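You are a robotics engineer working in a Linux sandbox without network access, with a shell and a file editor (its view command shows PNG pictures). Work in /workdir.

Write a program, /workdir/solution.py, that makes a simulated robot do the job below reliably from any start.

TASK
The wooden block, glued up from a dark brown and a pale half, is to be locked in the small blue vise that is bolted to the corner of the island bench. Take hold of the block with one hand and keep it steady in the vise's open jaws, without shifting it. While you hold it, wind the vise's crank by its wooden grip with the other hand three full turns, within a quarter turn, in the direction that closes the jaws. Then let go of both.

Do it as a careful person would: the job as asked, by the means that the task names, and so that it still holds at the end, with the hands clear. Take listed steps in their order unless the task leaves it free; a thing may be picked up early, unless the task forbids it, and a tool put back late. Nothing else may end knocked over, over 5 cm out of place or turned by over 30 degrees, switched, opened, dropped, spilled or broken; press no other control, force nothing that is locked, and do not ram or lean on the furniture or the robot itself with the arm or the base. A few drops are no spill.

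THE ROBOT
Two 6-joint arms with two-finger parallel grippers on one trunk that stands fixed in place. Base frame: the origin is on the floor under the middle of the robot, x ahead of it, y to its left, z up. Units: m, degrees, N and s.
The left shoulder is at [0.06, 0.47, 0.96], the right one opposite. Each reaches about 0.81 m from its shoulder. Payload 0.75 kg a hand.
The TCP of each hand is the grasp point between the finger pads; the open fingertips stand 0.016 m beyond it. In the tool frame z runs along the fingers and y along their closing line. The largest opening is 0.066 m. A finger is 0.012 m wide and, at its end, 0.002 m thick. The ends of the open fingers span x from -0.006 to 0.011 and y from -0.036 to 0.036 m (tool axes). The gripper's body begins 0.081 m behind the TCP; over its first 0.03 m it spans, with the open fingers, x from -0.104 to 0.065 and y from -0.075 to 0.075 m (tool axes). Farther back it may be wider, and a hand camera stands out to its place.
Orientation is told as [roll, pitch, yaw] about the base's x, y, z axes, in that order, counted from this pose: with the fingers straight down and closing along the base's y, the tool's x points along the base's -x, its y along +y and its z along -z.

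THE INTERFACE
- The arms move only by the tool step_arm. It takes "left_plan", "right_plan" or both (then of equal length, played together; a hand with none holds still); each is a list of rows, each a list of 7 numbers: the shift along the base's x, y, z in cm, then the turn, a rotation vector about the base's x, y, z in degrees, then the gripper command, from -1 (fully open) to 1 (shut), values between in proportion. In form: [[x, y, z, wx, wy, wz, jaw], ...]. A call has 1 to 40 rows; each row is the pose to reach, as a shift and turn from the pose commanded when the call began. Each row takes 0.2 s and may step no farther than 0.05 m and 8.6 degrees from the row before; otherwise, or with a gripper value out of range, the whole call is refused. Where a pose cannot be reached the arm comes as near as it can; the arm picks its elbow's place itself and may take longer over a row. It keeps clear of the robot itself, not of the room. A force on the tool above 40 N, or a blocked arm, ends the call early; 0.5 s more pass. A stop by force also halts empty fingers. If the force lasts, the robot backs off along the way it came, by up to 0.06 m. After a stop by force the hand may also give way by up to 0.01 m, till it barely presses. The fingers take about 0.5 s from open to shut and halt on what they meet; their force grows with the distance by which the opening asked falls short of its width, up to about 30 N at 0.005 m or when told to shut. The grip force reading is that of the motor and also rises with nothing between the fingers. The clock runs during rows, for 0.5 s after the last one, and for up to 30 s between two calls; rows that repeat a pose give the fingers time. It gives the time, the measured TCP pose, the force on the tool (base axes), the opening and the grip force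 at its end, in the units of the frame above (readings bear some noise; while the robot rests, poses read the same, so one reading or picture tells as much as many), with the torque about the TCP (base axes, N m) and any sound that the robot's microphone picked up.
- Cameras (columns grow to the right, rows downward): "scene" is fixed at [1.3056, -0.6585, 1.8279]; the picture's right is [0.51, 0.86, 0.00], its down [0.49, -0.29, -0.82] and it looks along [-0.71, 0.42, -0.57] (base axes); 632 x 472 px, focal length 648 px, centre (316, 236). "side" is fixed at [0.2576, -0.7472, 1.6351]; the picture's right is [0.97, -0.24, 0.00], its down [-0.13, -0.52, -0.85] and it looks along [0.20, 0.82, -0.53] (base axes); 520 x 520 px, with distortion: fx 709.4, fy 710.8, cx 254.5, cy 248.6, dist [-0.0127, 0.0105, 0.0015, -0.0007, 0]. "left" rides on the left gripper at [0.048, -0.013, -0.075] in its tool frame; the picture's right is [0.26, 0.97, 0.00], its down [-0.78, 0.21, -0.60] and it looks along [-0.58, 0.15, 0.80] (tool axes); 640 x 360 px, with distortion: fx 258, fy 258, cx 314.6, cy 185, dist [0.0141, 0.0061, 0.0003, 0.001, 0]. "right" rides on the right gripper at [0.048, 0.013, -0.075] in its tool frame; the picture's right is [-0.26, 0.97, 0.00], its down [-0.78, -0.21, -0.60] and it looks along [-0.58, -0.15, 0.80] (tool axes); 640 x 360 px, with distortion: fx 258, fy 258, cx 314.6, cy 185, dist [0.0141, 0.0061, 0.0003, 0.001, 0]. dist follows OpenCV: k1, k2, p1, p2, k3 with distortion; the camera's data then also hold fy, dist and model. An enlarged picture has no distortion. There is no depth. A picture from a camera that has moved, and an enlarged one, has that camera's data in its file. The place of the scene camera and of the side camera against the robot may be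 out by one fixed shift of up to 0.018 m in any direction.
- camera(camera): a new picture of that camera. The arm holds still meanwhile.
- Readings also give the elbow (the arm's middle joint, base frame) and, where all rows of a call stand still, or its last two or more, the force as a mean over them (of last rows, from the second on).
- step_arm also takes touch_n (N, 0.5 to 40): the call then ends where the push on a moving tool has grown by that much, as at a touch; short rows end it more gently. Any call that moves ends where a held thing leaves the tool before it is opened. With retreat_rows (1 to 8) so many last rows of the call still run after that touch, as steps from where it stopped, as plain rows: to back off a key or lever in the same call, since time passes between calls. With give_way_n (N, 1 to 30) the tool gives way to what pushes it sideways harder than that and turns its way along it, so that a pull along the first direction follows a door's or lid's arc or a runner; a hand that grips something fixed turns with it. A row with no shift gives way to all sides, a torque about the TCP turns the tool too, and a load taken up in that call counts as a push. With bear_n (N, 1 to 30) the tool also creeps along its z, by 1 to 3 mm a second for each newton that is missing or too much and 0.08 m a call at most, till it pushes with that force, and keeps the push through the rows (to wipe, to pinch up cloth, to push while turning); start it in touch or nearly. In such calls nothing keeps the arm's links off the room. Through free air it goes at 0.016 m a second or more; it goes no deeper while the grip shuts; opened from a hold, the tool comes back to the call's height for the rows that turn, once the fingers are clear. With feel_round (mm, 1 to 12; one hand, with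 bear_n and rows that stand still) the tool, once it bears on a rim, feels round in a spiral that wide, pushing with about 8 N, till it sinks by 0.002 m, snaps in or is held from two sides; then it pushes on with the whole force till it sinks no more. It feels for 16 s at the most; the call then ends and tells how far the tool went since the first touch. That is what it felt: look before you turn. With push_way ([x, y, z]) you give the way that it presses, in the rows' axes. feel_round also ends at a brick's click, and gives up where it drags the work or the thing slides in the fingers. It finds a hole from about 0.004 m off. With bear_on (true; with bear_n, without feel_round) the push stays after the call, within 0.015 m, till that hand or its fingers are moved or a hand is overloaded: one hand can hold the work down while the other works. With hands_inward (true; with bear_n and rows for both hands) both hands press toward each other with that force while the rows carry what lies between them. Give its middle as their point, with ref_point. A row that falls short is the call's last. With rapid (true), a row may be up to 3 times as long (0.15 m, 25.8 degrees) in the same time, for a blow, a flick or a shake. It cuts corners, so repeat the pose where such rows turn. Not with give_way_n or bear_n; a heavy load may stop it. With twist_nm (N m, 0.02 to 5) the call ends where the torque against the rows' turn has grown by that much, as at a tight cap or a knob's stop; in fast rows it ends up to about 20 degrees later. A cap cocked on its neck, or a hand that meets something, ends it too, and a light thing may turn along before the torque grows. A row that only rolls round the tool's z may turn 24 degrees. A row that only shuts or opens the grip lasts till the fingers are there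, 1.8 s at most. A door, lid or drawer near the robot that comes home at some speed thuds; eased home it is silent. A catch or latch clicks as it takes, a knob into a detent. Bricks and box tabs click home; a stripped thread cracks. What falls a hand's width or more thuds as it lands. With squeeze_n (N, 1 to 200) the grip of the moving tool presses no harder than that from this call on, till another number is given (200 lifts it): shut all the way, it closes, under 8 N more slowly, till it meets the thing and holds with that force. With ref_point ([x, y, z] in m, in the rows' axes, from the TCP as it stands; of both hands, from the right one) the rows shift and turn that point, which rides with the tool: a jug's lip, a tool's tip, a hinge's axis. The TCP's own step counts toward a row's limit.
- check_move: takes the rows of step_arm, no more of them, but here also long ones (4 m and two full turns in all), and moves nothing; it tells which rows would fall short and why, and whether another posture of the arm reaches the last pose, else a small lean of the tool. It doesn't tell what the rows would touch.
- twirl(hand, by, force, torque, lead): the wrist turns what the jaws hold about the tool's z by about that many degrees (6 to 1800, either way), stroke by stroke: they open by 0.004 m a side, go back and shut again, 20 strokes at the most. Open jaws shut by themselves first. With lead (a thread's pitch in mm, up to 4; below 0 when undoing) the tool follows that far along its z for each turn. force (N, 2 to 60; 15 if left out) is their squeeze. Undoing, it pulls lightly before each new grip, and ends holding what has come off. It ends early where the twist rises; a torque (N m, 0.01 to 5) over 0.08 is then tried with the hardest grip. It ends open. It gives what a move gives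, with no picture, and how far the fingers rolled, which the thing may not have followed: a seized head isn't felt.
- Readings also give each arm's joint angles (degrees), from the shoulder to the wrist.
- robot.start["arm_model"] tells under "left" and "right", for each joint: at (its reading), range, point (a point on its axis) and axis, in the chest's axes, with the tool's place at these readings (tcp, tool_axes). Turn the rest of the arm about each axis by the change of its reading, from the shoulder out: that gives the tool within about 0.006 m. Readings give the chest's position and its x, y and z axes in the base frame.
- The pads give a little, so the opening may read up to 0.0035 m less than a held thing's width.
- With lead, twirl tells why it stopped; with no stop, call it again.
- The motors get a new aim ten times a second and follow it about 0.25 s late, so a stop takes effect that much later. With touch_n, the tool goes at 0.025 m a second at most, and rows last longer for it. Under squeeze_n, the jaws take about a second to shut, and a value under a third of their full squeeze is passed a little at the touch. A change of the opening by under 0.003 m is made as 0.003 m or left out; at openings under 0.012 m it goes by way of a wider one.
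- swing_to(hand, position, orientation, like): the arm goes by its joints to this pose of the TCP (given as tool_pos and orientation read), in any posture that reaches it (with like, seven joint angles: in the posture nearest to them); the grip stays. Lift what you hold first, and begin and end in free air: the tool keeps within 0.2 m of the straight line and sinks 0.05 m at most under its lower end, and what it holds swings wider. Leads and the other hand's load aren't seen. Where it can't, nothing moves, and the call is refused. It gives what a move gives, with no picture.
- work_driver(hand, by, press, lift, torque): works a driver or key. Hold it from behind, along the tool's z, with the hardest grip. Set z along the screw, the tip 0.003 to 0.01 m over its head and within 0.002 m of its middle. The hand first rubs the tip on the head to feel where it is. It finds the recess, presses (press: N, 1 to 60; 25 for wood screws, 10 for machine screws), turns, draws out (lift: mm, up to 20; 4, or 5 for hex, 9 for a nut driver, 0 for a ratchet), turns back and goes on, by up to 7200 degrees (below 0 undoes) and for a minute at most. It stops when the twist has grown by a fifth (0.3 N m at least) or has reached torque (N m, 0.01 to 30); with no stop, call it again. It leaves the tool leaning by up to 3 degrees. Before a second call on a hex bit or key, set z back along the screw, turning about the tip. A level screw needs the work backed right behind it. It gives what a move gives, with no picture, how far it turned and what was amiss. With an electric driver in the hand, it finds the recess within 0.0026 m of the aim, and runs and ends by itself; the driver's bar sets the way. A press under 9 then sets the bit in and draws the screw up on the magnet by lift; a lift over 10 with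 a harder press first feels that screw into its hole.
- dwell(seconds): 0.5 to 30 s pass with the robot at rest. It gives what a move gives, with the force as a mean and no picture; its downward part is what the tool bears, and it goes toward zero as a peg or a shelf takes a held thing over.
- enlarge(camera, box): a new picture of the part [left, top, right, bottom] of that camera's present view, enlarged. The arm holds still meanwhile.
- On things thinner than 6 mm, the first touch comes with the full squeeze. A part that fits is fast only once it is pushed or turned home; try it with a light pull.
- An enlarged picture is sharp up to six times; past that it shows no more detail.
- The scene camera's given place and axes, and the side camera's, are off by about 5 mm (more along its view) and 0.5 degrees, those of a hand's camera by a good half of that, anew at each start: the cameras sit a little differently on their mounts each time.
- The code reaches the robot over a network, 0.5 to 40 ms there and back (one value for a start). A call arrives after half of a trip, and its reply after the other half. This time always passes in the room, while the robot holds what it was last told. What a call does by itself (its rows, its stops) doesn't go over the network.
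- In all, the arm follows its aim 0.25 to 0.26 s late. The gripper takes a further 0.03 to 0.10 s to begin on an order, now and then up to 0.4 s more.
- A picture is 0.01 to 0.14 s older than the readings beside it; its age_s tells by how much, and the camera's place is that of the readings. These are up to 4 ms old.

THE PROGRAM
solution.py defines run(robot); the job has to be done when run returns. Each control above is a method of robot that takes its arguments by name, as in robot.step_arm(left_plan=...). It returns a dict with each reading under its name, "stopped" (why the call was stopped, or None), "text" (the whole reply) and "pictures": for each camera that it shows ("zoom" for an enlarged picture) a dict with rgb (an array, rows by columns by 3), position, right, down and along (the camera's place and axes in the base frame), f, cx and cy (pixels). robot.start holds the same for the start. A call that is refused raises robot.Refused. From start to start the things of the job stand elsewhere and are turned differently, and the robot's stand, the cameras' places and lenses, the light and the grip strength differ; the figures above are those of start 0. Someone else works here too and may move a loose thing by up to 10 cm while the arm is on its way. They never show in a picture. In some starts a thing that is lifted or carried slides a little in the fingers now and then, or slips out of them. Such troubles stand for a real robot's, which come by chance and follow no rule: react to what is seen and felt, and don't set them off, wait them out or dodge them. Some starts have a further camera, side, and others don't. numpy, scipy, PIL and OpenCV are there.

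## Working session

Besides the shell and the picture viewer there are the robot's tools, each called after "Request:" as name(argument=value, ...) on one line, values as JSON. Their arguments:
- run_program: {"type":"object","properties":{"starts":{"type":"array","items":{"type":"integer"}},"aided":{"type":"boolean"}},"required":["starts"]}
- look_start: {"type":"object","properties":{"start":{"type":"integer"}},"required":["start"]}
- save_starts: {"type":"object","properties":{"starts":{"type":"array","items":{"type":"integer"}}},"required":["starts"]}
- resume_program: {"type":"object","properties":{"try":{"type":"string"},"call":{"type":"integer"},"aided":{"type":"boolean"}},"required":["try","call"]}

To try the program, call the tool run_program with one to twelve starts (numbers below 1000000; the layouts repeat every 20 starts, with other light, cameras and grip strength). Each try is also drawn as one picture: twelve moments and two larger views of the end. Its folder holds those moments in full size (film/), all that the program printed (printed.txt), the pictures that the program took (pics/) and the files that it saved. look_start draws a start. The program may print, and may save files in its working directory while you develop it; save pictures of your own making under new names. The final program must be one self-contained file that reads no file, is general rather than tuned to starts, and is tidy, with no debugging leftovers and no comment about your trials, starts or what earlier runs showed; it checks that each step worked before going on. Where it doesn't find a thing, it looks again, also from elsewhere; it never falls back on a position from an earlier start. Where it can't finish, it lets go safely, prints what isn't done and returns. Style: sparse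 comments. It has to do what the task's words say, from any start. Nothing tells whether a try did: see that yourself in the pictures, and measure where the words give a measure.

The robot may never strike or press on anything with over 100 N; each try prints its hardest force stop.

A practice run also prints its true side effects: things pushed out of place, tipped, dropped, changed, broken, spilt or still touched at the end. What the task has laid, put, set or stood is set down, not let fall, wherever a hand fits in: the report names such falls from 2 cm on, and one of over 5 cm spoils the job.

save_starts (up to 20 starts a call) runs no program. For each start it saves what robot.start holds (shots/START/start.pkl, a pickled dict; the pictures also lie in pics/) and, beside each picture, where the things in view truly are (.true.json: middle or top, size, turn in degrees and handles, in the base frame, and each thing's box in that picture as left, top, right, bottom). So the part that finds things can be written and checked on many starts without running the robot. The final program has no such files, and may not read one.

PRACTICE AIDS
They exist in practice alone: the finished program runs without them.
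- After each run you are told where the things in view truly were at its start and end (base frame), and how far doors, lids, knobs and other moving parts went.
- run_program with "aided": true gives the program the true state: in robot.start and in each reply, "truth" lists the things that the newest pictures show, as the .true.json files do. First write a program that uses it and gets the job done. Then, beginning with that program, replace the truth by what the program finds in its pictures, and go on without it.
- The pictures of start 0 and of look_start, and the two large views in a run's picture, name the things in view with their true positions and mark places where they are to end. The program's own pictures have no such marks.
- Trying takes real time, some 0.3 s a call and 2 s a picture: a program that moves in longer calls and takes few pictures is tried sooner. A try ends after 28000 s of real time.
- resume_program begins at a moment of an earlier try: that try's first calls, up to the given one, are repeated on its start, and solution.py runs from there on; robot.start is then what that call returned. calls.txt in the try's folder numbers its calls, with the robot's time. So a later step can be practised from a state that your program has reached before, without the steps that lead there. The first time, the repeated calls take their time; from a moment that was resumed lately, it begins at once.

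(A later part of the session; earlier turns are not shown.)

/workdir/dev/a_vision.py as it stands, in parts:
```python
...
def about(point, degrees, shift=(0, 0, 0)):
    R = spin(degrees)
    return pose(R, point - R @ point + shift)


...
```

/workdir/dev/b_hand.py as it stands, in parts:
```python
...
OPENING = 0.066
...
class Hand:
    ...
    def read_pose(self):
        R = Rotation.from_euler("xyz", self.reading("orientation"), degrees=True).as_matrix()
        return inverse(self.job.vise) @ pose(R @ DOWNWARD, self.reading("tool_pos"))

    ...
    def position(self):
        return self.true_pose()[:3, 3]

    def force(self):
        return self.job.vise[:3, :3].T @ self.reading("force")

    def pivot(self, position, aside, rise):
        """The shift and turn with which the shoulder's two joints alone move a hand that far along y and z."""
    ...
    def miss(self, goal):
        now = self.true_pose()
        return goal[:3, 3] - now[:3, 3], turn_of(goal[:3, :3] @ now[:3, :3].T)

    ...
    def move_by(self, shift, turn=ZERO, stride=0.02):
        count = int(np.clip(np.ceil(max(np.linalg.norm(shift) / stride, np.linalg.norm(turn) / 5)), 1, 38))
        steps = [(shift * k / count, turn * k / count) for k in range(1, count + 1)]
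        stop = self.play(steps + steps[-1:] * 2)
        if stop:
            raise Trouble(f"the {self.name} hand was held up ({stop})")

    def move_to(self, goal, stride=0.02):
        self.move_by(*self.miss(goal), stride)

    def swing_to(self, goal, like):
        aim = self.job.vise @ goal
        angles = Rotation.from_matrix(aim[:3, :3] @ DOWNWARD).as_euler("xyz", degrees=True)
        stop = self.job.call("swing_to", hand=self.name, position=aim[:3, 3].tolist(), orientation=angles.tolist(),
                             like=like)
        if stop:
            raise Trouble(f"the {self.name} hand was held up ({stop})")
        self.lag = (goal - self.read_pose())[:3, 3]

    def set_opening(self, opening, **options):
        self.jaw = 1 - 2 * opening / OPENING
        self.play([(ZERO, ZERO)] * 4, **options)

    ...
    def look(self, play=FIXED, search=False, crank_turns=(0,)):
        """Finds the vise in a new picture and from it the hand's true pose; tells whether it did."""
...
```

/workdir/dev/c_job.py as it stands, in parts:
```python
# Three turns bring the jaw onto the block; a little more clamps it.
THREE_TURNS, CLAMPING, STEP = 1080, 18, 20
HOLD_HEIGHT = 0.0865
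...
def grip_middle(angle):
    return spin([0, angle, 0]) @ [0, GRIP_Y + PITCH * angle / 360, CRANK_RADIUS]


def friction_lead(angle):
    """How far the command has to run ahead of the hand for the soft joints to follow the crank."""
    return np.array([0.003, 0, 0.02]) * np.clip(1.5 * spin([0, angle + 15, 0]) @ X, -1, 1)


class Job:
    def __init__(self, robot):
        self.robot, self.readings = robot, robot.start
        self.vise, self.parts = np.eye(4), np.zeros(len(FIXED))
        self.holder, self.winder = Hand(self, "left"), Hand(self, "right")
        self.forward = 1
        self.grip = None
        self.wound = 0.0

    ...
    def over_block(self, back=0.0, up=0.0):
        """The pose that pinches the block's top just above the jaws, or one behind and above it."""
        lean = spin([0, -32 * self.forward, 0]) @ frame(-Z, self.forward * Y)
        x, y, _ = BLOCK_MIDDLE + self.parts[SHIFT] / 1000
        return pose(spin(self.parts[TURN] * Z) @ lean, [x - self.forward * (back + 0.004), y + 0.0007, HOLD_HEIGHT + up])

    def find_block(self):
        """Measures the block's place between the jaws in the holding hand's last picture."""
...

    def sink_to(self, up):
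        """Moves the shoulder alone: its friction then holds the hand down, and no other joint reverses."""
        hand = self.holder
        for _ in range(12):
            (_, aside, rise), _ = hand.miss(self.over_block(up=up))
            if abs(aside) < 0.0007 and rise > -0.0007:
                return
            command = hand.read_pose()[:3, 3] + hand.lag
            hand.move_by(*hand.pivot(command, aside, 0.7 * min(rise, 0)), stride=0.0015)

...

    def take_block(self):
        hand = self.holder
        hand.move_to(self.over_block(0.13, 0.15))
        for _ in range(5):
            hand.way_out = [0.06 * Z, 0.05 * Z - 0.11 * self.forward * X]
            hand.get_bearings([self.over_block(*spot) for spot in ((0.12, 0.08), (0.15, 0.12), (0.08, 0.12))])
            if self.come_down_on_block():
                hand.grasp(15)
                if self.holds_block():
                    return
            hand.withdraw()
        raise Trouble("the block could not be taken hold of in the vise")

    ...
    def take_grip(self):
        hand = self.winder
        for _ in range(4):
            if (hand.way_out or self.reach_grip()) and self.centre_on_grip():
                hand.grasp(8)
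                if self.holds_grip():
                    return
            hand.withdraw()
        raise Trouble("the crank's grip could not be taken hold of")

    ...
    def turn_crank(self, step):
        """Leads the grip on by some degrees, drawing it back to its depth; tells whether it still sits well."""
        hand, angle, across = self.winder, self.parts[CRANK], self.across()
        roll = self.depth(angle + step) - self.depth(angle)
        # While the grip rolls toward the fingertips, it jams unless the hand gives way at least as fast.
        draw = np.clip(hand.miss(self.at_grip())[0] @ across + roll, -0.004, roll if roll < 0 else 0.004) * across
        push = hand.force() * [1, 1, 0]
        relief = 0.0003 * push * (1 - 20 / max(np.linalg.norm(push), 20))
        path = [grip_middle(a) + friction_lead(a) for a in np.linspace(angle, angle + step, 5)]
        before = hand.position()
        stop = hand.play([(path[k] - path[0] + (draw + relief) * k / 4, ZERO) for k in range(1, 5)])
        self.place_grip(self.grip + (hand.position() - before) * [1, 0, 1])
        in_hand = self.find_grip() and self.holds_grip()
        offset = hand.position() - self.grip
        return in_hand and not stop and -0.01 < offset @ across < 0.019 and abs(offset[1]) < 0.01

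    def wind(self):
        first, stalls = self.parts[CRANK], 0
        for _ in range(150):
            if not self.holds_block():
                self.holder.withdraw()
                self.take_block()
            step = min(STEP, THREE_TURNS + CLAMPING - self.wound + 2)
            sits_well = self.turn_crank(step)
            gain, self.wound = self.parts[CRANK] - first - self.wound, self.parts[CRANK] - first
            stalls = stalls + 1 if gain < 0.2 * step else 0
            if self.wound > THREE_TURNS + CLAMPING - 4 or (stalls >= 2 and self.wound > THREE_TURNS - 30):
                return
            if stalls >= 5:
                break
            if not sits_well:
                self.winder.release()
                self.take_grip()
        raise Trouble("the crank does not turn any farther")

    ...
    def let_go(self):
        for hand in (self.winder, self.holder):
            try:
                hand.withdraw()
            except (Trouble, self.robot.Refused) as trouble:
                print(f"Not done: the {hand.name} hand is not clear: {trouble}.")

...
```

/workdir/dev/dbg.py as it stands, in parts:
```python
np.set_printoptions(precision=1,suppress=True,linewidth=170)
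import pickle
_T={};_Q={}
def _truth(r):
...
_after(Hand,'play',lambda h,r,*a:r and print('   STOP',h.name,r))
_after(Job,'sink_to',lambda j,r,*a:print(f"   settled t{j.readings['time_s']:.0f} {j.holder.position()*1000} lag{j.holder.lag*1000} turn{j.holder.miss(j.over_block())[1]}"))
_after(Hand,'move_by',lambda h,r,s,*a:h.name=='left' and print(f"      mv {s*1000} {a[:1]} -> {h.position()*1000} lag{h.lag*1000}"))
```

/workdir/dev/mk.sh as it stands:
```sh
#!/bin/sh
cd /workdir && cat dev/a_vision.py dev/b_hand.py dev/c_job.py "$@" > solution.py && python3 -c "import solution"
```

```bash
cd /workdir && python3 - <<'E'
p='dev/c_job.py';s=open(p).read()
old=s[s.index('    def sink_to(self'):s.index('    def take_block(self')]
new='''    def centre_over_block(self):
        for _ in range(6):
            aside = self.holder.miss(self.over_block())[0][1]
            if abs(aside) < 0.0008:
                return
            self.holder.pivot_by(aside, 0)

    def come_down_on_block(self):
        """The last stretch is the shoulder's alone: brisk moves of one joint end a repeatable sag below the command."""
        hand = self.holder
        hand.move_to(self.over_block(0.05, 0.05))
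        for stride in (0.006, 0.003):
            sag = hand.lag[2]
            if not (hand.look() and self.find_block()):
                return False
            goal = self.over_block()
            shift, turn = hand.pivot(goal[:3, 3], 0, 0.043)
            hand.move_to(about(goal[:3, 3], turn, shift) @ goal, stride)
        for up, opening in ((0.012, OPENING), (0, 0.048)):
            hand.set_opening(opening)
            if not (hand.look() and self.find_block()):
                return False
            self.centre_over_block()
            hand.pivot_by(0, hand.miss(self.over_block(up=up))[0][2] + sag - hand.lag[2])
            sag = hand.lag[2]
        shift, turn = hand.miss(self.over_block())
        return np.all(np.abs(shift) < [0.012, 0.002, 0.0025]) and np.linalg.norm(turn) < 3

'''
s=s.replace(old,new)
old=s[s.index('def friction_lead(angle)'):s.index('class Job:')]
new='''def friction_lead(angle, forward):
    """How far the command has to run ahead of the hand for the soft joints to follow the crank."""
    reach, lift = np.clip(3 * np.sin(np.radians([angle + 79, angle + 180 + 47 * forward])), -1, 1)
    return np.array([0.003 * reach, -0.004 * forward * reach, 0.013 * lift - 0.006 * np.sin(np.radians(angle))])


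'''
s=s.replace(old,new)
old=s[s.index('        push = hand.force()'):s.index('        before = hand.position()')]
new='''        relief = [0.0003, 0.0003, 0.0015] * (hand.force() - np.clip(hand.force(), [-22, -19, -17], [22, 19, 11]))
        path = [grip_middle(a) + friction_lead(a, self.forward) for a in np.linspace(angle, angle + step, 5)]
'''
s=s.replace(old,new)
s=s.replace("THREE_TURNS, CLAMPING, STEP = 1080, 18, 20","THREE_TURNS, CLAMPING, STEP = 1080, 11, 20")
s=s.replace("THREE_TURNS + CLAMPING - self.wound + 2)","THREE_TURNS + CLAMPING - self.wound + 8)")
s=s.replace("if self.wound > THREE_TURNS + CLAMPING - 4 or","if self.wound > THREE_TURNS + CLAMPING or")
open(p,'w').write(s)
p='dev/b_hand.py';s=open(p).read()
s=s.replace('''    def swing_to(self''','''    def pivot_by(self, aside, rise):
        self.move_by(*self.pivot(self.read_pose()[:3, 3] + self.lag, aside, rise), stride=0.006)

    def swing_to(self''')
open(p,'w').write(s)
p='dev/dbg.py';s=open(p).read()
s=s.replace("import pickle\n","import pickle,builtins\n_log=None\ndef print(*a):\n    global _log\n    _log=_log or open('log.txt','w')\n    builtins.print(*a,file=_log,flush=True)\n    if str(a[0]).startswith('Not done'): builtins.print(*a)\n")
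s='\n'.join(l for l in s.split('\n') if "'sink_to'" not in l)
open(p,'w').write(s)
E
cat > dev/sum.py <<'E'
"""compact view of winding logs: python3 dev/sum.py RUN [w|l|s]"""
import sys,re,glob,numpy as np
mode=sys.argv[2] if len(sys.argv)>2 else 's'
for d in sorted(glob.glob(f'/workdir/runs/{sys.argv[1]}*')):
    f=glob.glob(d+'/**/log.txt',recursive=True)
    if not f: print(d,'no log');continue
    L=open(f[0]).read().split('\n');print('==',d.split('/')[-1])
    num=r'(-?\d+\.?\d*)'
    if mode=='l':
        for l in L:
            if l.startswith('look r'):break
            if 'mv' in l or 'open l' in l or 'STOP' in l: print(re.sub(r'\(array\(|\),\)| +(?= )','',l))
        continue
    rows=[];ev=[]
    for l in L:
        m=re.match(rf'grip t(\d+) q{num} a *{num} r{num} u *{num} v *{num} dy *{num} F\[(.*?)\] lag\[(.*?)\] g{num} L\[(.*?)\](.*)',l)
        if m:
            t,q,a,r,u,v,dy=map(float,m.groups()[:7]);F=[float(x) for x in m[8].split(',')];lag=[float(x) for x in m[9].split()];g=float(m[10]);Lp=[float(x) for x in m[11].split()]
            if g<30: rows.append([t,q,a,r,u,v,dy,*F,*lag,g,*Lp])
            if mode=='w': print(f"{a:.0f} u{u:.0f} v{v:.0f} F{F[0]:.0f},{F[1]:.0f},{F[2]:.0f} l{lag[0]:.0f},{lag[1]:.0f},{lag[2]:.0f}"+(' open' if g>30 else '')+(' NF' if 'NOTF' in l else ''),end=' | ')
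            if 'NOTF' in l: ev.append(f'NF@{a:.0f}')
        elif 'STOP' in l: ev.append(f"STOP@{rows[-1][2] if rows else 0:.0f}")
        elif 'open r 0 ' in l: ev.append(f"grasp@{rows[-1][2] if rows else 0:.0f}(u{rows[-1][4] if rows else 0:.0f},v{rows[-1][5] if rows else 0:.0f})")
        elif 'open l 0 ' in l: ev.append('L'+l.split('pos')[1])
        elif 'open l 0.066' in l or 'Not done' in l: pass
    R=np.array(rows)
    if len(R): print(f"\n steps {len(R)} q>{R[:,1].min()} r {R[:,3].min()}..{R[:,3].max()} u {R[:,4].min()}..{R[:,4].max()} v {R[:,5].min()}..{R[:,5].max()} |F|<{np.linalg.norm(R[:,7:10],axis=1).max():.0f} end {R[-1,2]} L {R[:,14:17].min(0)}..{R[:,14:17].max(0)}")
    print(' ',' '.join(ev));print('  lq',' '.join(re.findall(r'look \w t\d+ q(\S+)',' '.join(L))),'| bq',' '.join(re.findall(r'block q(\S+)',' '.join(L))),'|',re.findall(r' j\S+',' '.join(L))[-1:])
E
dev/mk.sh dev/dbg.py; ls log.txt
```

```text
ls: cannot access 'log.txt': No such file or directory
```

Request:
run_program(starts=[0,17], aided=true)

```text
start 0: the program ran to its end; ended at 168 s after 170 calls; force stops 0; side effects: none; picture: runs/015_start0/film.png
truly, at the start (base frame, m): glued block middle [0.59, 0.141, 0.935], turned 0.0 degrees; vise crank middle [0.59, -0.025, 0.922], turned to 0.0 degrees (shut 0.0, open 1800.0); pouring medium pump middle [0.565, 0.38, 1.025], slid to -0.0 (shut 0.0, open 0.013); pouring medium jar middle [0.55, 0.38, 0.921], turned 90.0 degrees; resin lamp plug middle [0.542, 0.64, 0.935], turned 90.0 degrees; resin lamp cord middle [0.599, 0.614, 0.863]
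truly, at the end (base frame, m): glued block middle [0.592, 0.143, 0.935], turned 0.0 degrees; vise crank middle [0.598, -0.001, 0.921], turned to 1095.1 degrees (shut 0.0, open 1800.0); vise jaw middle [0.59, 0.09, 0.917], slid to 0.0243 (shut -0.001, open 0.041); pouring medium pump middle [0.565, 0.38, 1.025], slid to -0.0 (shut 0.0, open 0.013); pouring medium jar middle [0.55, 0.38, 0.921], turned 90.0 degrees; badge press lever middle [0.852, 0.246, 1.143], turned to -0.0 degrees (shut 0.0, open 80.0); badge press ram middle [0.89, 0.21, 0.946], slid to -0.0 (shut -0.001, open 0.036)
truly, parts that move: vise crank turns from 0 (shut) to 1800 (open) degrees: 0 at the start, 0 to 1095.2 on the way, 1095.1 at the end; pouring medium pump slides from 0 (shut) to 13 (open) mm: -0 at the start, -0 to -0 on the way, -0 at the end; vise jaw slides from -1 (shut) to 41 (open) mm: 0 at the start, 0 to 24.3 on the way, 24.3 at the end; badge press lever turns from 0 (shut) to 80 (open) degrees: -0 at the start, -0 to -0 on the way, -0 at the end; badge press ram slides from -1 (shut) to 36 (open) mm: -0 at the start, -0 to -0 on the way, -0 at the end; badge press die tray slides from 0 (shut) to 85 (open) mm: 0 at the start, 0 to 0 on the way, 0 at the end; resin lamp start button slides from 0 (shut) to 4 (open) mm: -0 at the start, -0 to -0 on the way, -0 at the end

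start 17: the program ran to its end; ended at 197 s after 194 calls; force stops 0; side effects: none; picture: runs/015_start17/film.png
truly, at the start (base frame, m): glued block middle [0.54, 0.191, 0.935], turned 0.0 degrees; vise crank middle [0.54, 0.025, 0.922], turned to 0.0 degrees (shut 0.0, open 1800.0); pouring medium pump middle [0.515, 0.43, 1.025], slid to -0.0 (shut 0.0, open 0.013); vise jaw middle [0.54, 0.116, 0.917], slid to 0.0 (shut -0.001, open 0.041); pouring medium jar middle [0.5, 0.43, 0.921], turned 90.0 degrees
truly, at the end (base frame, m): glued block middle [0.542, 0.193, 0.935], turned 0.0 degrees; vise crank middle [0.548, 0.049, 0.921], turned to 1095.0 degrees (shut 0.0, open 1800.0); vise jaw middle [0.54, 0.14, 0.917], slid to 0.0243 (shut -0.001, open 0.041); pouring medium pump middle [0.515, 0.43, 1.025], slid to -0.0 (shut 0.0, open 0.013); pouring medium jar middle [0.5, 0.43, 0.921], turned 90.0 degrees; badge press lever middle [0.802, 0.296, 1.143], turned to -0.0 degrees (shut 0.0, open 80.0); badge press ram middle [0.84, 0.26, 0.946], slid to -0.0 (shut -0.001, open 0.036)
truly, parts that move: vise crank turns from 0 (shut) to 1800 (open) degrees: 0 at the start, 0 to 1095.1 on the way, 1095 at the end; pouring medium pump slides from 0 (shut) to 13 (open) mm: -0 at the start, -0 to -0 on the way, -0 at the end; vise jaw slides from -1 (shut) to 41 (open) mm: 0 at the start, 0 to 24.3 on the way, 24.3 at the end; badge press lever turns from 0 (shut) to 80 (open) degrees: -0 at the start, -0 to -0 on the way, -0 at the end; badge press ram slides from -1 (shut) to 36 (open) mm: -0 at the start, -0 to -0 on the way, -0 at the end; badge press die tray slides from 0 (shut) to 85 (open) mm: 0 at the start, 0 to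 0 on the way, 0 at the end; resin lamp start button slides from 0 (shut) to 4 (open) mm: -0 at the start, -0 to -0 on the way, -0 at the end
```

```bash
cd /workdir && ls runs/015_start0; python3 dev/sum.py 015 l; python3 dev/sum.py 015 w
```

```text
calls.txt
film
film.png
log.txt
pics
printed.txt
solution.py
== 015_start0
 mv [ 167.9 -313.4 -36.3] [ 0.4, -32.5, -0.2] -> [-135.3 143.1 232.4] lag[ 1.3 -1.4 4.1]
 mv [ 11.3 -1.4 -65.9] [-0.9, -0.3, 0.1] -> [-124.4 138.7 169.9] lag[1.7 1.6 0.7]
 mv [ 61.7 -5.8 -28.7] [1. , 1.8, 0.7] -> [-56.5 143.3 131. ] lag[4.2 0. 6.2]
 mv [50.4 -1. -1.1] [-3.1, -2.8, 0.2] -> [ -5.2 142.8 127.9] lag[3.4 0.3 7.8]
 mv [-1.4 -0. 1.1] [ 0.5, -1.4, -0.7] -> [ -1.7 143.1 121.9] lag[-1.1 -0. 15.3]
 open l 0.066 -> 0.066 0.1 pos [ -2.3 143.4 120.5]
 mv [-0.8 -1.3 -0. ] [ 0. , -0. , -0.1] -> [ -2.9 141.8 120.2] lag[-0.7 -0.3 16.9]
 mv [ 3.3 0.5 -30.9] [1.7, 2.3, 0.2] -> [ -2.5 140.8 102.8] lag[2.2 1.3 3.4]
 open l 0.048 -> 0.0479 0.1 pos [ -2.7 141.6 100.5]
 mv [ 0.9 0.1 -16. ] [0.9, 1.2, 0.1] -> [ -2.8 141.6 85.2] lag[2.6 0.9 4.7]
 open l 0 -> 0.0356 14.4 pos [ -2.7 141.6 85.1]
== 015_start17
 mv [116.7 6.1 -66.3] [ -0.6, -32.3, -0.6] -> [-134.4 142.7 225.9] lag[ 0.4 -1. 10.6]
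 mv [ 10.4 -1. -59.4] [-0.9, -1.1, 0.6] -> [-126.8 141.6 177.4] lag[ 3.2 -0.9 -0.3]
 mv [ 68. -8.1 -36. ] [-0.2, 3. , 1. ] -> [-56.6 144.6 133.1] lag[ 5.8 -3.8 3.1]
 mv [51.2 -1.2 -2. ] [-3.2, -3.7, 0.2] -> [ -4.6 142.9 130.5] lag[ 4.4 -3.8 1.9]
 mv [-1.1 0.5 -1. ] [ 0.3, -0.8, -0. ] -> [ -2.5 142.4 130.8] lag[ 0.8 -3.3 0.6]
 open l 0.066 -> 0.066 0.1 pos [ -2.5 142.4 130.4]
 mv [ 3.1 0.5 -31. ] [1.9, 2.6, 0.2] -> [ -2.1 140.8 100.9] lag[ 3.3 -1.5 -0.5]
 open l 0.048 -> 0.048 0.0 pos [ -2.2 140.9 100.6]
 mv [1. 1.7 0. ] [ 0. , -0. , 0.2] -> [ -2.3 141.5 100.3] lag[ 3.7 -1.1 0.2]
 mv [ 0.7 0.1 -14.5] [0.9, 1.2, 0.1] -> [ -1.3 142.1 85.9] lag[ 3.4 -1.5 0.1]
 open l 0 -> 0.0357 12.9 pos [ -1.1 142.5 85.6]
== 015_start0
-0 u-4 v-60 F-13,-7,4 l2,3,8 open | -0 u-3 v1 F-14,-11,4 l2,2,10 open | 15 u1 v2 F-19,-12,5 l3,2,7 | 27 u9 v4 F-18,-10,8 l2,0,3 | 41 u11 v4 F-16,-8,10 l1,0,-2 | 55 u14 v3 F-12,-4,11 l-1,0,-8 | 79 u12 v-0 F-8,-3,10 l-4,4,-2 | 105 u11 v-1 F-12,-9,9 l-5,9,5 | 119 u11 v-3 F12,2,2 l-9,12,6 | 144 u14 v-1 F20,8,-2 l-4,12,26 | 167 u15 v-0 F22,11,-6 l-3,12,34 | 186 u13 v-1 F22,10,-7 l-3,12,37 | 207 u10 v-0 F21,9,-7 l-3,12,38 | 226 u7 v-0 F20,8,-10 l-3,12,40 | 247 u4 v0 F16,6,-10 l-4,12,41 | 268 u3 v0 F19,10,-11 l-5,10,42 | 285 u1 v-1 F19,12,-13 l-3,8,44 | 290 u-1 v-2 F-6,-5,-9 l5,5,52 | 306 u0 v-1 F-8,-6,-6 l6,2,46 | 324 u-2 v-0 F-15,-8,0 l6,2,32 | 347 u-6 v-1 F-21,-14,-0 l5,1,23 | 368 u-6 v0 F-23,-14,-1 l5,0,21 | 389 u-3 v1 F-23,-13,3 l6,-1,18 | 409 u-0 v2 F-25,-12,5 l5,-1,17 | 424 u6 v3 F-20,-10,7 l4,-2,12 | 441 u10 v3 F-20,-10,10 l3,-1,8 | 458 u12 v2 F-7,-6,8 l-1,3,5 | 472 u13 v2 F10,5,4 l-7,8,2 | 500 u15 v2 F20,9,-1 l-3,9,24 | 525 u16 v2 F24,12,-7 l-1,10,36 | 545 u14 v2 F22,13,-8 l-1,10,39 | 566 u11 v2 F21,12,-9 l-1,10,41 | 587 u8 v2 F18,11,-10 l-1,10,42 | 607 u5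 v3 F19,10,-10 l-2,10,44 | 628 u4 v2 F19,12,-10 l-3,9,43 | 643 u2 v1 F19,15,-11 l-1,6,49 | 652 u0 v-1 F-2,-1,-11 l5,4,54 | 665 u3 v-0 F-4,-2,-8 l6,2,50 | 683 u1 v-1 F-13,-9,-1 l6,2,36 | 705 u-4 v-1 F-19,-14,1 l4,2,28 | 725 u-5 v-0 F-23,-16,0 l5,1,25 | 746 u-4 v1 F-24,-15,1 l6,-0,22 | 766 u-1 v2 F-26,-15,4 l6,-2,20 | 780 u5 v4 F-23,-11,6 l6,-2,14 | 795 u9 v4 F-19,-10,10 l5,-3,8 | 813 u12 v4 F-11,-4,9 l2,1,6 | 828 u14 v3 F6,2,5 l-4,5,0 | 854 u16 v3 F16,8,-1 l-4,8,18 | 883 u19 v3 F24,15,-8 l1,8,38 | 884 u19 v3 F2,1,-2 l4,2,10 open | 884 u17 v-1 F14,8,-4 l3,3,21 open | 884 u15 v-0 F19,12,-12 l6,3,36 open | 884 u14 v0 F17,12,-13 l6,3,39 open | 902 u12 v-1 F22,15,-8 l4,5,39 | 922 u9 v-2 F16,12,-15 l4,5,41 | 942 u7 v-2 F20,13,-16 l4,6,44 | 963 u5 v-2 F18,11,-18 l3,6,44 | 982 u3 v-2 F19,13,-19 l1,5,45 | 1000 u3 v-3 F22,18,-18 l1,3,44 | 1006 u3 v-6 F2,2,-18 l7,1,54 | 1020 u3 v-6 F-1,0,-16 l9,-1,52 | 1036 u4 v-7 F-9,-3,-10 l8,-1,42 | 1053 u3 v-7 F-20,-12,-4 l8,-1,31 | 1070 u3 v-7 F-22,-15,-2 l7,-1,31 | 1086 u5 v-6 F-25,-17,-1 l7,-2,30 | 1090 u9 v-4 F-27,-14,-0 l9,-4,29 | 1094 u10 v-4 F-27,-16,-1 l8,-4,28 | 
 steps 61 q>0.57 r 67.8..69.0 u -6.4..19.3 v -7.2..3.8 |F|<34 end 1094.0 L [ -1.9 141.2  84.9]..[ -0.9 143.6  85.5]
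  L [ -2.7 141.6  85.1] grasp@0(u0,v0) grasp@883(u19,v3)
  lq 0.76 0.68 0.74 0.71 0.57 0.64 0.64 0.62 0.60 0.64 | bq 0.77 0.79 0.73 0.51 0.51 | [' j-0.3']
== 015_start17
-0 u-3 v-59 F-12,-11,4 l1,4,9 open | -0 u-2 v0 F-13,-14,4 l0,4,10 open | 10 u4 v4 F1,0,-0 l0,0,0 | 11 u3 v7 F-7,-7,-2 l-1,1,7 open | 11 u2 v1 F17,16,-8 l-3,0,18 open | 11 u-5 v1 F15,13,-7 l-2,-1,17 open | 25 u-5 v2 F-25,-17,-1 l8,-2,12 | 37 u4 v5 F-21,-15,1 l10,-5,6 | 44 u15 v4 F-21,-14,5 l10,-5,-3 | 55 u19 v5 F-18,-9,8 l8,-5,-11 | 56 u18 v2 F18,13,-9 l-0,1,19 open | 55 u5 v-0 F19,14,-10 l-2,1,19 open | 57 u11 v4 F-21,-16,4 l4,-2,-0 | 66 u13 v4 F-17,-12,9 l4,-2,-12 | 80 u12 v3 F-10,-7,9 l0,-0,-18 | 104 u14 v1 F-9,-9,8 l-4,4,-14 | 119 u13 v1 F13,7,2 l-10,7,-11 | 144 u14 v1 F18,11,-1 l-6,8,7 | 167 u14 v0 F21,16,-6 l-4,8,16 | 186 u12 v0 F19,14,-8 l-4,9,17 | 207 u9 v0 F19,14,-9 l-4,10,19 | 227 u7 v0 F18,13,-9 l-5,10,22 | 243 u4 v0 F15,9,-13 l-8,11,28 | 267 u3 v2 F15,12,-12 l-8,10,25 | 284 u2 v1 F22,22,-14 l-7,7,28 | 290 u-0 v0 F-0,-2,-12 l2,6,35 | 302 u1 v1 F-6,-7,-8 l4,4,32 | 319 u2 v2 F-11,-10,-10 l3,2,21 | 337 u-2 v2 F-18,-17,-4 l4,2,11 | 358 u-5 v2 F-20,-19,-2 l4,2,9 | 378 u-5 v4 F-22,-20,-1 l7,-1,7 | 397 u-2 v6 F-25,-19,2 l8,-4,5 | 413 u5 v6 F-24,-16,4 l8,-4,1 | 424 u12 v6 F-20,-12,7 l6,-4,-9 | 439 u14 v5 F-14,-9,10 l2,-3,-14 | 453 u14 v3 F8,5,7 l-4,2,-21 | 476 u15 v2 F3,-2,7 l-8,7,-17 | 502 u16 v1 F16,10,-4 l-5,8,3 | 528 u17 v2 F21,16,-12 l-3,8,15 | 549 u15 v2 F21,16,-14 l-4,9,18 | 570 u12 v2 F19,16,-14 l-5,9,20 | 591 u10 v2 F17,14,-16 l-4,10,22 | 607 u7 v2 F16,10,-18 l-8,10,28 | 629 u4 v2 F14,11,-15 l-7,9,25 | 643 u3 v3 F12,10,-19 l-4,6,32 | 648 u2 v1 F1,2,-19 l3,4,39 | 662 u4 v1 F-5,-4,-14 l4,2,32 | 676 u4 v3 F-9,-8,-10 l5,0,23 | 692 u3 v2 F-18,-17,-4 l6,1,14 | 708 u3 v2 F-20,-20,-3 l6,0,14 | 723 u4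 v3 F-22,-20,-2 l8,-1,14 | 736 u8 v5 F-17,-14,-2 l8,-3,13 | 747 u13 v7 F-16,-13,0 l10,-6,9 | 754 u21 v8 F-22,-14,5 l10,-6,2 | 756 u20 v8 F11,10,-8 l-2,-0,19 open | 755 u2 v-0 F19,16,-8 l-4,0,20 open | 758 u9 v4 F-25,-18,2 l8,-3,4 | 765 u16 v5 F-20,-14,7 l7,-4,-5 | 777 u18 v5 F-18,-11,10 l6,-4,-13 | 793 u19 v2 F-13,-9,10 l2,-2,-17 | 814 u18 v-1 F-8,-8,9 l-3,3,-16 | 832 u16 v-2 F9,4,6 l-9,8,-18 | 854 u14 v-3 F16,9,0 l-8,10,-2 | 883 u17 v-2 F21,16,-6 l-3,10,17 | 903 u15 v-2 F21,14,-8 l-5,10,19 | 925 u12 v-2 F20,14,-8 l-5,11,21 | 945 u10 v-2 F17,13,-12 l-6,11,24 | 963 u7 v-2 F16,9,-12 l-8,12,28 | 985 u5 v-0 F14,9,-11 l-9,10,27 | 1003 u3 v1 F15,13,-13 l-7,6,29 | 1008 u2 v-1 F3,1,-13 l1,5,39 | 1021 u2 v-1 F-3,-2,-9 l4,3,37 | 1037 u4 v-1 F-7,-8,-5 l2,3,26 | 1055 u1 v-1 F-16,-17,-5 l2,3,15 | 1073 u-2 v-1 F-20,-21,-4 l4,2,14 | 1090 u-3 v0 F-24,-23,-1 l6,-0,13 | 1094 u-1 v3 F-25,-21,-1 l9,-4,11 | 
 steps 68 q>0.56 r 66.4..69.7 u -5.1..20.9 v -2.7..7.9 |F|<34 end 1094.5 L [ -0.5 142.   85.5]..[  0.5 143.6  85.8]
  L [ -1.1 142.5  85.6] grasp@0(u0,v0) STOP@0 grasp@10(u4,v4) grasp@55(u19,v5) grasp@754(u21,v8)
  lq 0.75 0.68 0.71 0.68 0.57 0.68 0.57 0.59 0.59 0.66 | bq 0.71 0.77 0.74 0.57 0.44 | [' j-0.3']
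```

```bash
cd /workdir && grep STOP runs/015_start17/log.txt; sed -i 's/hand.grasp(8)/hand.grasp(12)/; s/angle + 79/angle + 74/' dev/c_job.py && dev/mk.sh dev/dbg.py
```

```text
   STOP right stopped in row 4 (right hand): the held thing left the tool; the commanded pose is now the measured one
```

Request:
run_program(starts=[17,5], aided=true)

```text
start 17: the program ran to its end; ended at 190 s after 189 calls; force stops 0; side effects: none; picture: runs/016_start17/film.png
truly, at the start (base frame, m): glued block middle [0.54, 0.191, 0.935], turned 0.0 degrees; vise crank middle [0.54, 0.025, 0.922], turned to 0.0 degrees (shut 0.0, open 1800.0); pouring medium pump middle [0.515, 0.43, 1.025], slid to -0.0 (shut 0.0, open 0.013); vise jaw middle [0.54, 0.116, 0.917], slid to 0.0 (shut -0.001, open 0.041); pouring medium jar middle [0.5, 0.43, 0.921], turned 90.0 degrees
truly, at the end (base frame, m): glued block middle [0.542, 0.193, 0.935], turned 0.0 degrees; vise crank middle [0.548, 0.049, 0.921], turned to 1093.7 degrees (shut 0.0, open 1800.0); vise jaw middle [0.54, 0.14, 0.917], slid to 0.0243 (shut -0.001, open 0.041); pouring medium pump middle [0.515, 0.43, 1.025], slid to -0.0 (shut 0.0, open 0.013); pouring medium jar middle [0.5, 0.43, 0.921], turned 90.0 degrees; badge press lever middle [0.802, 0.296, 1.143], turned to -0.0 degrees (shut 0.0, open 80.0); badge press ram middle [0.84, 0.26, 0.946], slid to -0.0 (shut -0.001, open 0.036)
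truly, parts that move: vise crank turns from 0 (shut) to 1800 (open) degrees: 0 at the start, 0 to 1093.8 on the way, 1093.7 at the end; pouring medium pump slides from 0 (shut) to 13 (open) mm: -0 at the start, -0 to -0 on the way, -0 at the end; vise jaw slides from -1 (shut) to 41 (open) mm: 0 at the start, 0 to 24.3 on the way, 24.3 at the end; badge press lever turns from 0 (shut) to 80 (open) degrees: -0 at the start, -0 to -0 on the way, -0 at the end; badge press ram slides from -1 (shut) to 36 (open) mm: -0 at the start, -0 to -0 on the way, -0 at the end; badge press die tray slides from 0 (shut) to 85 (open) mm: 0 at the start, 0 to 0 on the way, 0 at the end; resin lamp start button slides from 0 (shut) to 4 (open) mm: -0 at the start, -0 to -0 on the way, -0 at the end

start 5: the program ran to its end; ended at 253 s after 234 calls; force stops 0; side effects: none; picture: runs/016_start5/film.png
truly, at the start (base frame, m): glued block middle [0.59, 0.141, 0.935], turned 0.0 degrees; vise crank middle [0.59, -0.025, 0.922], turned to 0.0 degrees (shut 0.0, open 1800.0); pouring medium pump middle [0.565, 0.38, 1.025], slid to -0.0 (shut 0.0, open 0.013); pouring medium jar middle [0.55, 0.38, 0.921], turned 90.0 degrees
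truly, at the end (base frame, m): glued block middle [0.592, 0.143, 0.935], turned 0.0 degrees; vise crank middle [0.598, -0.001, 0.921], turned to 1095.2 degrees (shut 0.0, open 1800.0); vise jaw middle [0.59, 0.091, 0.917], slid to 0.0243 (shut -0.001, open 0.041); pouring medium pump middle [0.565, 0.38, 1.025], slid to -0.0 (shut 0.0, open 0.013); pouring medium jar middle [0.55, 0.38, 0.921], turned 90.0 degrees; badge blank middle [0.706, 0.334, 0.852], turned 89.0 degrees; badge press lever middle [0.852, 0.246, 1.143], turned to -0.0 degrees (shut 0.0, open 80.0); badge blank middle [0.786, 0.336, 0.852], turned 88.0 degrees; badge press ram middle [0.89, 0.21, 0.946], slid to -0.0 (shut -0.001, open 0.036)
truly, parts that move: vise crank turns from 0 (shut) to 1800 (open) degrees: 0 at the start, 0 to 1095.4 on the way, 1095.2 at the end; pouring medium pump slides from 0 (shut) to 13 (open) mm: -0 at the start, -0 to -0 on the way, -0 at the end; vise jaw slides from -1 (shut) to 41 (open) mm: 0 at the start, 0 to 24.3 on the way, 24.3 at the end; badge press lever turns from 0 (shut) to 80 (open) degrees: -0 at the start, -0 to -0 on the way, -0 at the end; badge press ram slides from -1 (shut) to 36 (open) mm: -0 at the start, -0 to -0 on the way, -0 at the end; badge press die tray slides from 0 (shut) to 85 (open) mm: 0 at the start, 0 to 0 on the way, 0 at the end; resin lamp start button slides from 0 (shut) to 4 (open) mm: -0 at the start, -0 to -0 on the way, -0 at the end
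```

```bash
cd /workdir && python3 dev/sum.py 016 w
```

```text
== 016_start17
-0 u-3 v-61 F-12,-11,3 l1,3,9 open | -0 u-1 v1 F-14,-13,4 l1,4,12 open | -0 u-1 v1 F2,0,1 l-2,3,16 open | -0 u-2 v2 F8,6,-2 l-2,1,20 open | 13 u-1 v3 F-19,-17,4 l3,1,13 | 29 u4 v4 F-16,-12,4 l4,-1,11 | 45 u7 v4 F-18,-14,7 l4,-1,7 | 60 u9 v4 F-15,-11,9 l3,-2,1 | 77 u10 v2 F-11,-6,9 l2,-0,-3 | 104 u10 v0 F-16,-13,11 l2,3,5 | 114 u12 v1 F10,6,4 l-6,6,2 | 136 u12 v-0 F16,11,-0 l-5,9,18 | 161 u16 v-0 F20,14,-5 l-2,10,34 | 182 u14 v-0 F20,14,-8 l-2,10,36 | 200 u11 v-0 F20,14,-9 l-5,11,38 | 220 u9 v-0 F20,14,-10 l-6,11,41 | 242 u7 v-0 F17,11,-12 l-6,12,41 | 259 u6 v0 F18,11,-14 l-10,12,46 | 278 u4 v1 F18,14,-14 l-8,10,48 | 285 u3 v-0 F12,11,-18 l-2,7,60 | 289 u3 v-0 F1,1,-18 l5,4,69 | 301 u5 v-0 F1,3,-16 l7,1,66 | 319 u5 v-1 F-5,-4,-8 l6,0,54 | 336 u3 v-1 F-16,-11,-2 l8,1,45 | 355 u-1 v-1 F-23,-19,-2 l8,0,44 | 374 u-4 v-2 F-27,-21,0 l11,0,41 | 394 u-3 v0 F-31,-21,0 l12,-3,39 | 404 u7 v4 F-19,-12,0 l12,-7,31 | 414 u10 v5 F-28,-17,4 l14,-8,22 | 423 u12 v5 F-19,-9,8 l13,-8,10 | 433 u13 v4 F-13,-2,11 l10,-8,-1 | 456 u14 v0 F-13,-5,10 l6,-4,2 | 469 u15 v-1 F11,10,6 l-2,1,-3 | 492 u15 v-2 F15,11,0 l-4,6,12 | 521 u19 v-2 F22,17,-6 l-0,6,33 | 525 u19 v-5 F8,8,-6 l4,2,23 open | 525 u16 v-1 F13,9,-8 l2,5,28 open | 525 u14 v-0 F12,10,-12 l4,6,35 open | 545 u14 v-1 F16,14,-4 l1,7,30 | 564 u12 v-2 F19,16,-14 l-2,8,34 | 582 u10 v-2 F18,14,-15 l-4,9,38 | 603 u8 v-2 F18,12,-17 l-5,9,39 | 621 u5 v-2 F17,13,-19 l-7,10,43 | 636 u4 v-2 F17,16,-20 l-6,7,47 | 645 u3 v-4 F14,13,-22 l-1,6,53 | 650 u4 v-4 F-4,-3,-17 l6,2,56 | 661 u5 v-4 F-6,-2,-16 l9,-1,54 | 677 u7 v-4 F-7,-2,-10 l8,-1,44 | 694 u4 v-4 F-18,-13,-5 l10,-1,34 | 712 u4 v-4 F-21,-18,-5 l8,-1,34 | 726 u6 v-4 F-24,-20,-3 l10,-1,34 | 740 u8 v-4 F-25,-19,-0 l10,-3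,32 | 753 u10 v-3 F-27,-20,2 l10,-4,27 | 763 u14 v-2 F-21,-13,4 l9,-4,19 | 775 u16 v-2 F-21,-12,8 l9,-5,12 | 786 u18 v-2 F-14,-8,10 l7,-6,2 | 805 u18 v-6 F-12,-7,9 l3,-2,1 | 821 u18 v-8 F9,6,6 l-5,2,-2 | 844 u16 v-8 F12,7,2 l-8,7,7 | 877 u20 v-9 F22,15,-12 l-2,8,32 | 878 u21 v-10 F-7,-6,-2 l4,5,34 open | 878 u13 v2 F5,2,-7 l3,5,33 open | 894 u12 v2 F19,18,-7 l0,6,35 | 914 u10 v1 F19,18,-8 l0,7,36 | 934 u8 v1 F19,18,-14 l-1,8,39 | 953 u7 v0 F19,16,-19 l-3,9,42 | 973 u5 v0 F19,17,-19 l-5,10,42 | 987 u4 v0 F17,14,-18 l-6,9,47 | 1003 u3 v-0 F20,21,-21 l-4,6,52 | 1006 u3 v-1 F3,3,-21 l4,4,59 | 1015 u4 v-1 F-3,1,-17 l8,0,56 | 1029 u7 v-1 F-6,-2,-14 l9,-2,49 | 1047 u5 v-2 F-11,-6,-5 l8,-1,36 | 1062 u5 v-2 F-20,-18,-4 l10,-1,33 | 1077 u6 v-2 F-23,-17,-4 l9,-1,34 | 1092 u9 v-1 F-24,-20,-3 l9,-3,33 | 
 steps 67 q>0.59 r 66.5..69.6 u -4.1..20.5 v -8.6..4.7 |F|<37 end 1092.0 L [ -2.3 140.3  86.1]..[ -0.9 143.2  86.9]
  L [ -2.7 141.   86.9] grasp@0(u0,v0) grasp@521(u19,v-2) grasp@877(u20,v-9)
  lq 0.74 0.71 0.70 0.70 0.57 0.58 0.58 0.64 0.60 0.64 | bq 0.75 0.79 0.78 0.60 0.58 | [' j-0.3']
== 016_start5
-0 u-4 v-61 F-13,-8,4 l3,1,10 open | -0 u-2 v-2 F-14,-10,5 l1,4,12 open | 17 u1 v-0 F-19,-13,4 l1,2,10 | 33 u4 v0 F-18,-12,7 l1,3,6 | 50 u7 v0 F-18,-11,9 l-0,3,3 | 65 u10 v-0 F-12,-6,10 l-1,3,-2 | 83 u11 v-1 F-4,-2,9 l-3,4,-3 | 109 u12 v-2 F-11,-6,7 l-3,8,4 | 128 u12 v-2 F16,7,-0 l-6,11,14 | 157 u17 v-1 F22,10,-5 l-1,11,36 | 179 u16 v-2 F22,10,-8 l-0,11,39 | 201 u14 v-2 F22,11,-9 l-0,10,41 | 222 u11 v-2 F21,9,-10 l-1,10,43 | 243 u9 v-1 F19,9,-11 l-1,10,42 | 264 u6 v-1 F18,8,-10 l-3,10,42 | 280 u4 v-1 F11,8,-12 l-1,6,48 | 284 u3 v-2 F6,6,-16 l6,2,62 | 297 u4 v-2 F2,5,-15 l8,-2,63 | 315 u5 v-2 F-3,1,-9 l8,-3,52 | 332 u3 v-2 F-19,-10,-1 l9,-2,39 | 352 u-0 v-2 F-24,-13,-0 l8,-2,38 | 371 u-3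 v-3 F-26,-15,1 l8,-2,35 | 392 u-3 v-2 F-30,-16,-0 l8,-3,33 | 409 u-0 v-0 F-30,-16,2 l9,-4,28 | 420 u6 v2 F-22,-12,4 l8,-6,19 | 436 u10 v2 F-27,-13,9 l7,-6,15 | 446 u11 v2 F-15,-5,10 l4,-4,3 | 464 u14 v2 F-3,-2,7 l-1,1,1 | 484 u14 v1 F13,6,1 l-4,6,10 | 515 u19 v-0 F24,14,-5 l1,6,34 | 538 u19 v-2 F22,14,-8 l2,6,37 | 561 u17 v-4 F22,14,-8 l2,6,40 | 583 u15 v-4 F21,14,-9 l2,6,41 | 601 u11 v0 F18,10,-12 l1,6,43 | 622 u8 v0 F19,12,-11 l0,6,42 | 638 u6 v0 F17,14,-13 l2,3,49 | 649 u4 v-1 F7,7,-14 l7,-0,56 | 661 u5 v-1 F-5,-0,-9 l10,-4,54 | 678 u6 v-2 F-11,-4,-3 l9,-4,42 | 697 u4 v-2 F-20,-11,1 l9,-3,32 | 713 u4 v-2 F-24,-12,-0 l10,-3,32 | 728 u6 v-1 F-26,-14,0 l8,-3,31 | 744 u6 v-1 F-25,-14,1 l8,-3,27 NF | 744 u7 v2 F2,1,1 l-0,1,12 open | 745 u5 v-0 F15,10,-5 l-1,1,30 open | 745 u1 v-0 F10,6,-8 l-1,1,39 open | 745 u-0 v-0 F1,0,-8 l-0,1,43 open | 758 u1 v2 F-29,-17,-0 l6,-1,32 | 768 u9 v5 F-28,-16,3 l6,-4,22 | 778 u10 v6 F-21,-11,9 l6,-3,12 | 790 u13 v6 F-16,-7,9 l4,-3,4 | 802 u14 v4 F-8,-2,11 l0,-1,-4 | 822 u14 v3 F11,6,6 l-4,3,-2 | 846 u14 v2 F13,6,1 l-5,8,8 | 877 u20 v3 F22,11,-5 l0,8,32 | 883 u18 v1 F16,9,-11 l5,2,39 open | 883 u14 v-0 F19,12,-12 l4,3,39 open | 901 u12 v-2 F23,14,-9 l3,4,41 | 922 u10 v-2 F22,15,-16 l6,4,42 | 942 u8 v-2 F21,13,-17 l4,4,44 | 964 u7 v-2 F18,11,-18 l2,4,44 | 984 u4 v-2 F20,13,-18 l1,5,44 | 1000 u4 v-3 F24,20,-22 l2,2,49 | 1001 u3 v-4 F6,8,-21 l9,-2,59 | 1014 u5 v-4 F-1,4,-18 l12,-5,57 | 1028 u7 v-5 F-5,3,-14 l12,-7,48 | 1046 u5 v-5 F-18,-6,-6 l12,-6,34 | 1064 u6 v-6 F-24,-12,-4 l11,-6,30 | 1080 u7 v-6 F-24,-13,-1 l10,-6,30 | 1094 u9 v-5 F-27,-14,1 l9,-5,28 | 
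 steps 62 q>0.37 r 67.2..69.2 u -3.3..19.7 v -5.6..5.9 |F|<38 end 1093.7 L [ -0.4 142.2  83.9]..[  0.6 143.8  84.4]
  L [ -1.2 142.9  84.3] grasp@0(u0,v0) NF@744 grasp@744(u6,v-1) grasp@877(u20,v3)
  lq 0.74 0.75 0.68 0.73 0.68 0.78 0.73 0.80 0.73 0.61 0.74 0.71 0.73 0.75 0.67 0.80 0.65 0.75 0.74 0.62 0.70 0.60 0.58 0.65 0.62 | bq 0.79 0.77 0.78 0.84 0.83 0.80 0.72 0.65 0.80 0.81 0.77 0.66 0.74 0.74 0.74 0.60 0.49 | [' j0.0']
```

```bash
cd /workdir && python3 dev/sum.py 016 l | cut -c1-100
```

```text
== 016_start17
 mv [116.7 6.1 -66.3] [ -0.6, -32.3, -0.6] -> [-135. 141.1 226.4] lag[ 1. 0.6 10.1]
 mv [ 11. 0.6 -59.9] [-0.7, -1.3, 0.8] -> [-126.2 142.9 173.5] lag[ 3.3 -0.5 3.1]
 mv [ 67.4 -8.9 -32.2] [-0.6, 2.9, 1.2] -> [-56.1 144.1 137.5] lag[ 5.3 -2.9 2.1]
 mv [50.8 -1. -6.3] [-3. , -3.2, 0.3] -> [ -4.9 143.8 129.4] lag[ 4.2 -3.8 2.1]
 mv [-1.4 -0.5 -0.2] [ 0.5, -1.4, -0.7] -> [ -2.7 142.9 126.6] lag[ 0.8 -3.8 4.9]
 open l 0.066 -> 0.066 0.1 pos [ -2.8 142.9 126.4]
 mv [ 3.1 0.5 -31.1] [1.9, 2.7, 0.2] -> [ -2.1 141.5 102. ] lag[ 3. -2.4 -1.5]
 open l 0.048 -> 0.048 0.0 pos [ -2.2 141.6 101.5]
 mv [ 0.7 0.1 -15.4] [0.9, 1.3, 0.1] -> [ -2.7 140.8 87.1] lag[ 3.5 -2. -2.1]
 open l 0 -> 0.0354 13.0 pos [ -2.7 141. 86.9]
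== 016_start5
 mv [ 147.1 -336.3 -39.8] [ -0.3, -32.2, 0.1] -> [-136.2 142.5 232.8] lag[ 2.2 -0.8 3.7]
 mv [ 12.2 -0.8 -66.3] [-0.7, -0.1, 0.1] -> [-124.1 140.4 170.4] lag[ 2.4 0.5 -0.2]
 mv [ 81.9 16. -28.2] [2.3, 1.7, 0.7] -> [-54.3 142.8 132.5] lag[ 2.7 -0.6 3.8]
 mv [46.9 -1.2 -3. ] [-3. , -2.9, -0.1] -> [ -7.5 142. 127.1] lag[4.3 0.3 6.1]
 mv [0.8 0.2 1.3] [ 0.2, -0.4, -0.8] -> [ -5.2 142.2 128.5] lag[3.5 0.9 7. ]
 open l 0.066 -> 0.066 0.0 pos [ -4.9 142.1 128.6]
 mv [ 3.1 0.5 -31.2] [1.8, 2.3, 0.2] -> [ -1.1 143.7 99.6] lag[ 2.4 -0. 5. ]
 open l 0.048 -> 0.048 0.1 pos [ -0.9 143.7 99.6]
 mv [-0.9 -1.6 0. ] [-0. , 0. , -0.2] -> [ -2.2 142.7 98.7] lag[ 1.7 -0.8 5.5]
 mv [ 0.7 0.1 -12.7] [0.7, 0.9, 0. ] -> [ -1.9 142.5 89.4] lag[ 2. -0.5 2. ]
 open l 0.066 -> 0.066 0.0 pos [ -2.3 143. 89.6]
 mv [ 0. 0. 60.] () -> [ -1.6 141.5 145.4] lag[1.8 0.5 6.1]
 mv [-110. 0. 50.] () -> [-105. 137.6 180.7] lag[-4.8 4.4 20.8]
 mv [-19.3 4.4 -14.2] [-1.3, -1. , 0.2] -> [-126.8 144.6 166.8] lag[-2.3 1.7 20.5]
 mv [ 73.5 -1.3 -29.2] [ 0.1, -0.2, 0.1] -> [-60.7 144.2 152.4] lag[ 4.1 -0.5 4.6]
 mv [ 53.7 -1.9 -23.3] [-1.5, -1.8, 0.5] -> [ -5.7 143.2 127.2] lag[ 3.7 -0.8 6.9]
 mv [-1.4 -1.3 1.1] [ 0.4, -0.3, -0.7] -> [ -3.5 143.6 130.2] lag[ 0.9 -1.5 6.1]
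 open l 0.066 -> 0.066 0.0 pos [ -3.4 143.4 130.3]
 mv [-0.8 -1.3 0. ] [-0. , 0. , -0.1] -> [ -4.5 141.9 130.1] lag[ 0.6 -1.2 5.9]
 mv [ 3.1 0.5 -30.8] [1.8, 2.3, 0.2] -> [ -3.2 140.6 99.3] lag[2.4 0.6 6. ]
 open l 0.048 -> 0.048 0.1 pos [ -3.1 140.6 99.2]
 mv [1. 1.6 0. ] [ 0. , -0. , 0.2] -> [ -2.8 140.6 98.6] lag[3. 2. 6.1]
 mv [0.9 1.4 0. ] [ 0. , -0. , 0.2] -> [ -1.2 143.1 98.3] lag[2.3 0.9 6.4]
 mv [-0.7 -1.1 0. ] [-0. , 0. , -0.1] -> [ -1.1 143.3 98.2] lag[ 1.5 -0.4 6.5]
 mv [-0.8 -1.3 0. ] [-0. , 0. , -0.1] -> [ -1.5 142.4 98. ] lag[ 1.1 -0.8 6.7]
 mv [ 0.7 0.1 -12.2] [0.7, 0.9, 0. ] -> [ -1.4 142.4 89.1] lag[ 1.7 -0.7 3.4]
 open l 0.066 -> 0.066 0.2 pos [ -2. 141.5 88.8]
 mv [ 0. 0. 60.] () -> [ -1.1 141.9 146.6] lag[ 1.3 -0.3 5.9]
 mv [-110. 0. 50.] () -> [-107.3 139.6 178.5] lag[-2.4 2. 23.9]
 mv [-17.1 2.3 -12. ] [-1.4, -0.5, -0.2] -> [-125. 142.2 168.8] lag[-1.9 1.8 21.6]
 mv [ 71.9 1.4 -31.7] [-0.2, -0.7, -0. ] -> [-60.3 144.7 153.1] lag[ 4. -0.9 5. ]
 mv [ 53.1 -3. -23.8] [-1.2, -1.6, 0.6] -> [ -6.5 141.8 127.1] lag[4.2 0.3 7.3]
 mv [-0.4 0.5 1.1] [ 0.2, -0.4, -0.4] -> [ -4.1 142.1 129.2] lag[1.9 1.1 7.5]
 open l 0.066 -> 0.066 0.2 pos [ -4. 142.2 128.9]
 mv [ 3.1 0.5 -31.2] [1.8, 2.3, 0.2] -> [ -1.3 143. 100.7] lag[2.5 0.6 5.1]
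 open l 0.048 -> 0.048 0.1 pos [ -1.2 143. 100.4]
 mv [ 0.7 0.1 -13.7] [0.8, 1. , 0. ] -> [ -0.7 143.7 89.9] lag[ 2. -0.3 1.7]
 open l 0.066 -> 0.066 0.0 pos [ -1.3 144.4 89.8]
 mv [ 0. 0. 60.] () -> [ -0.8 145.1 145.4] lag[ 2.1 -1.7 6.2]
 mv [-110. 0. 50.] () -> [-105.4 139.2 179.7] lag[-3.3 4.2 21.9]
 mv [-19. 2.8 -13.2] [-1.3, -1.1, -0.4] -> [-124.8 142.9 167.2] lag[-2.9 3.3 21.2]
 mv [ 71.4 0.4 -29.8] [-0.2, -0.3, 0.2] -> [-60.3 146.1 151.2] lag[ 2.9 -0.9 6.6]
 mv [ 53.3 -3.8 -22.2] [-1.5, -1.7, 0.6] -> [ -6.7 142.5 130.1] lag[ 3.4 -0.3 5.9]
 mv [ 0.4 -0.5 -1.5] [ 0.7, -0.2, -0.7] -> [ -5.1 143.2 129.7] lag[ 2. -0.6 5.6]
 open l 0.066 -> 0.066 0.1 pos [ -5. 143. 129.9]
 mv [-0.6 -1. 0. ] [-0. , 0. , -0.1] -> [ -4.1 143. 130.1] lag[ 1.2 -1.3 5.4]
 mv [-0.6 -0.9 0. ] [-0. , 0. , -0.1] -> [ -4.5 142.4 130.1] lag[ 1. -1.6 5.3]
 mv [ 3.1 0.5 -31.1] [1.8, 2.3, 0.2] -> [ -3.3 140.1 101.2] lag[2.9 1.1 3.1]
 open l 0.048 -> 0.048 0.0 pos [ -2.7 140.8 98.1]
 mv [0.8 1.3 0. ] [ 0. , -0. , 0.1] -> [ -2.4 141.7 97.5] lag[2.5 0.7 6.3]
 mv [ 0.7 0.1 -14.2] [0.8, 1. , 0. ] -> [ -1.6 141.9 86.2] lag[2.4 0.6 3.3]
 open l 0 -> 0.0355 14.0 pos [ -1.2 142.9 84.3]
```

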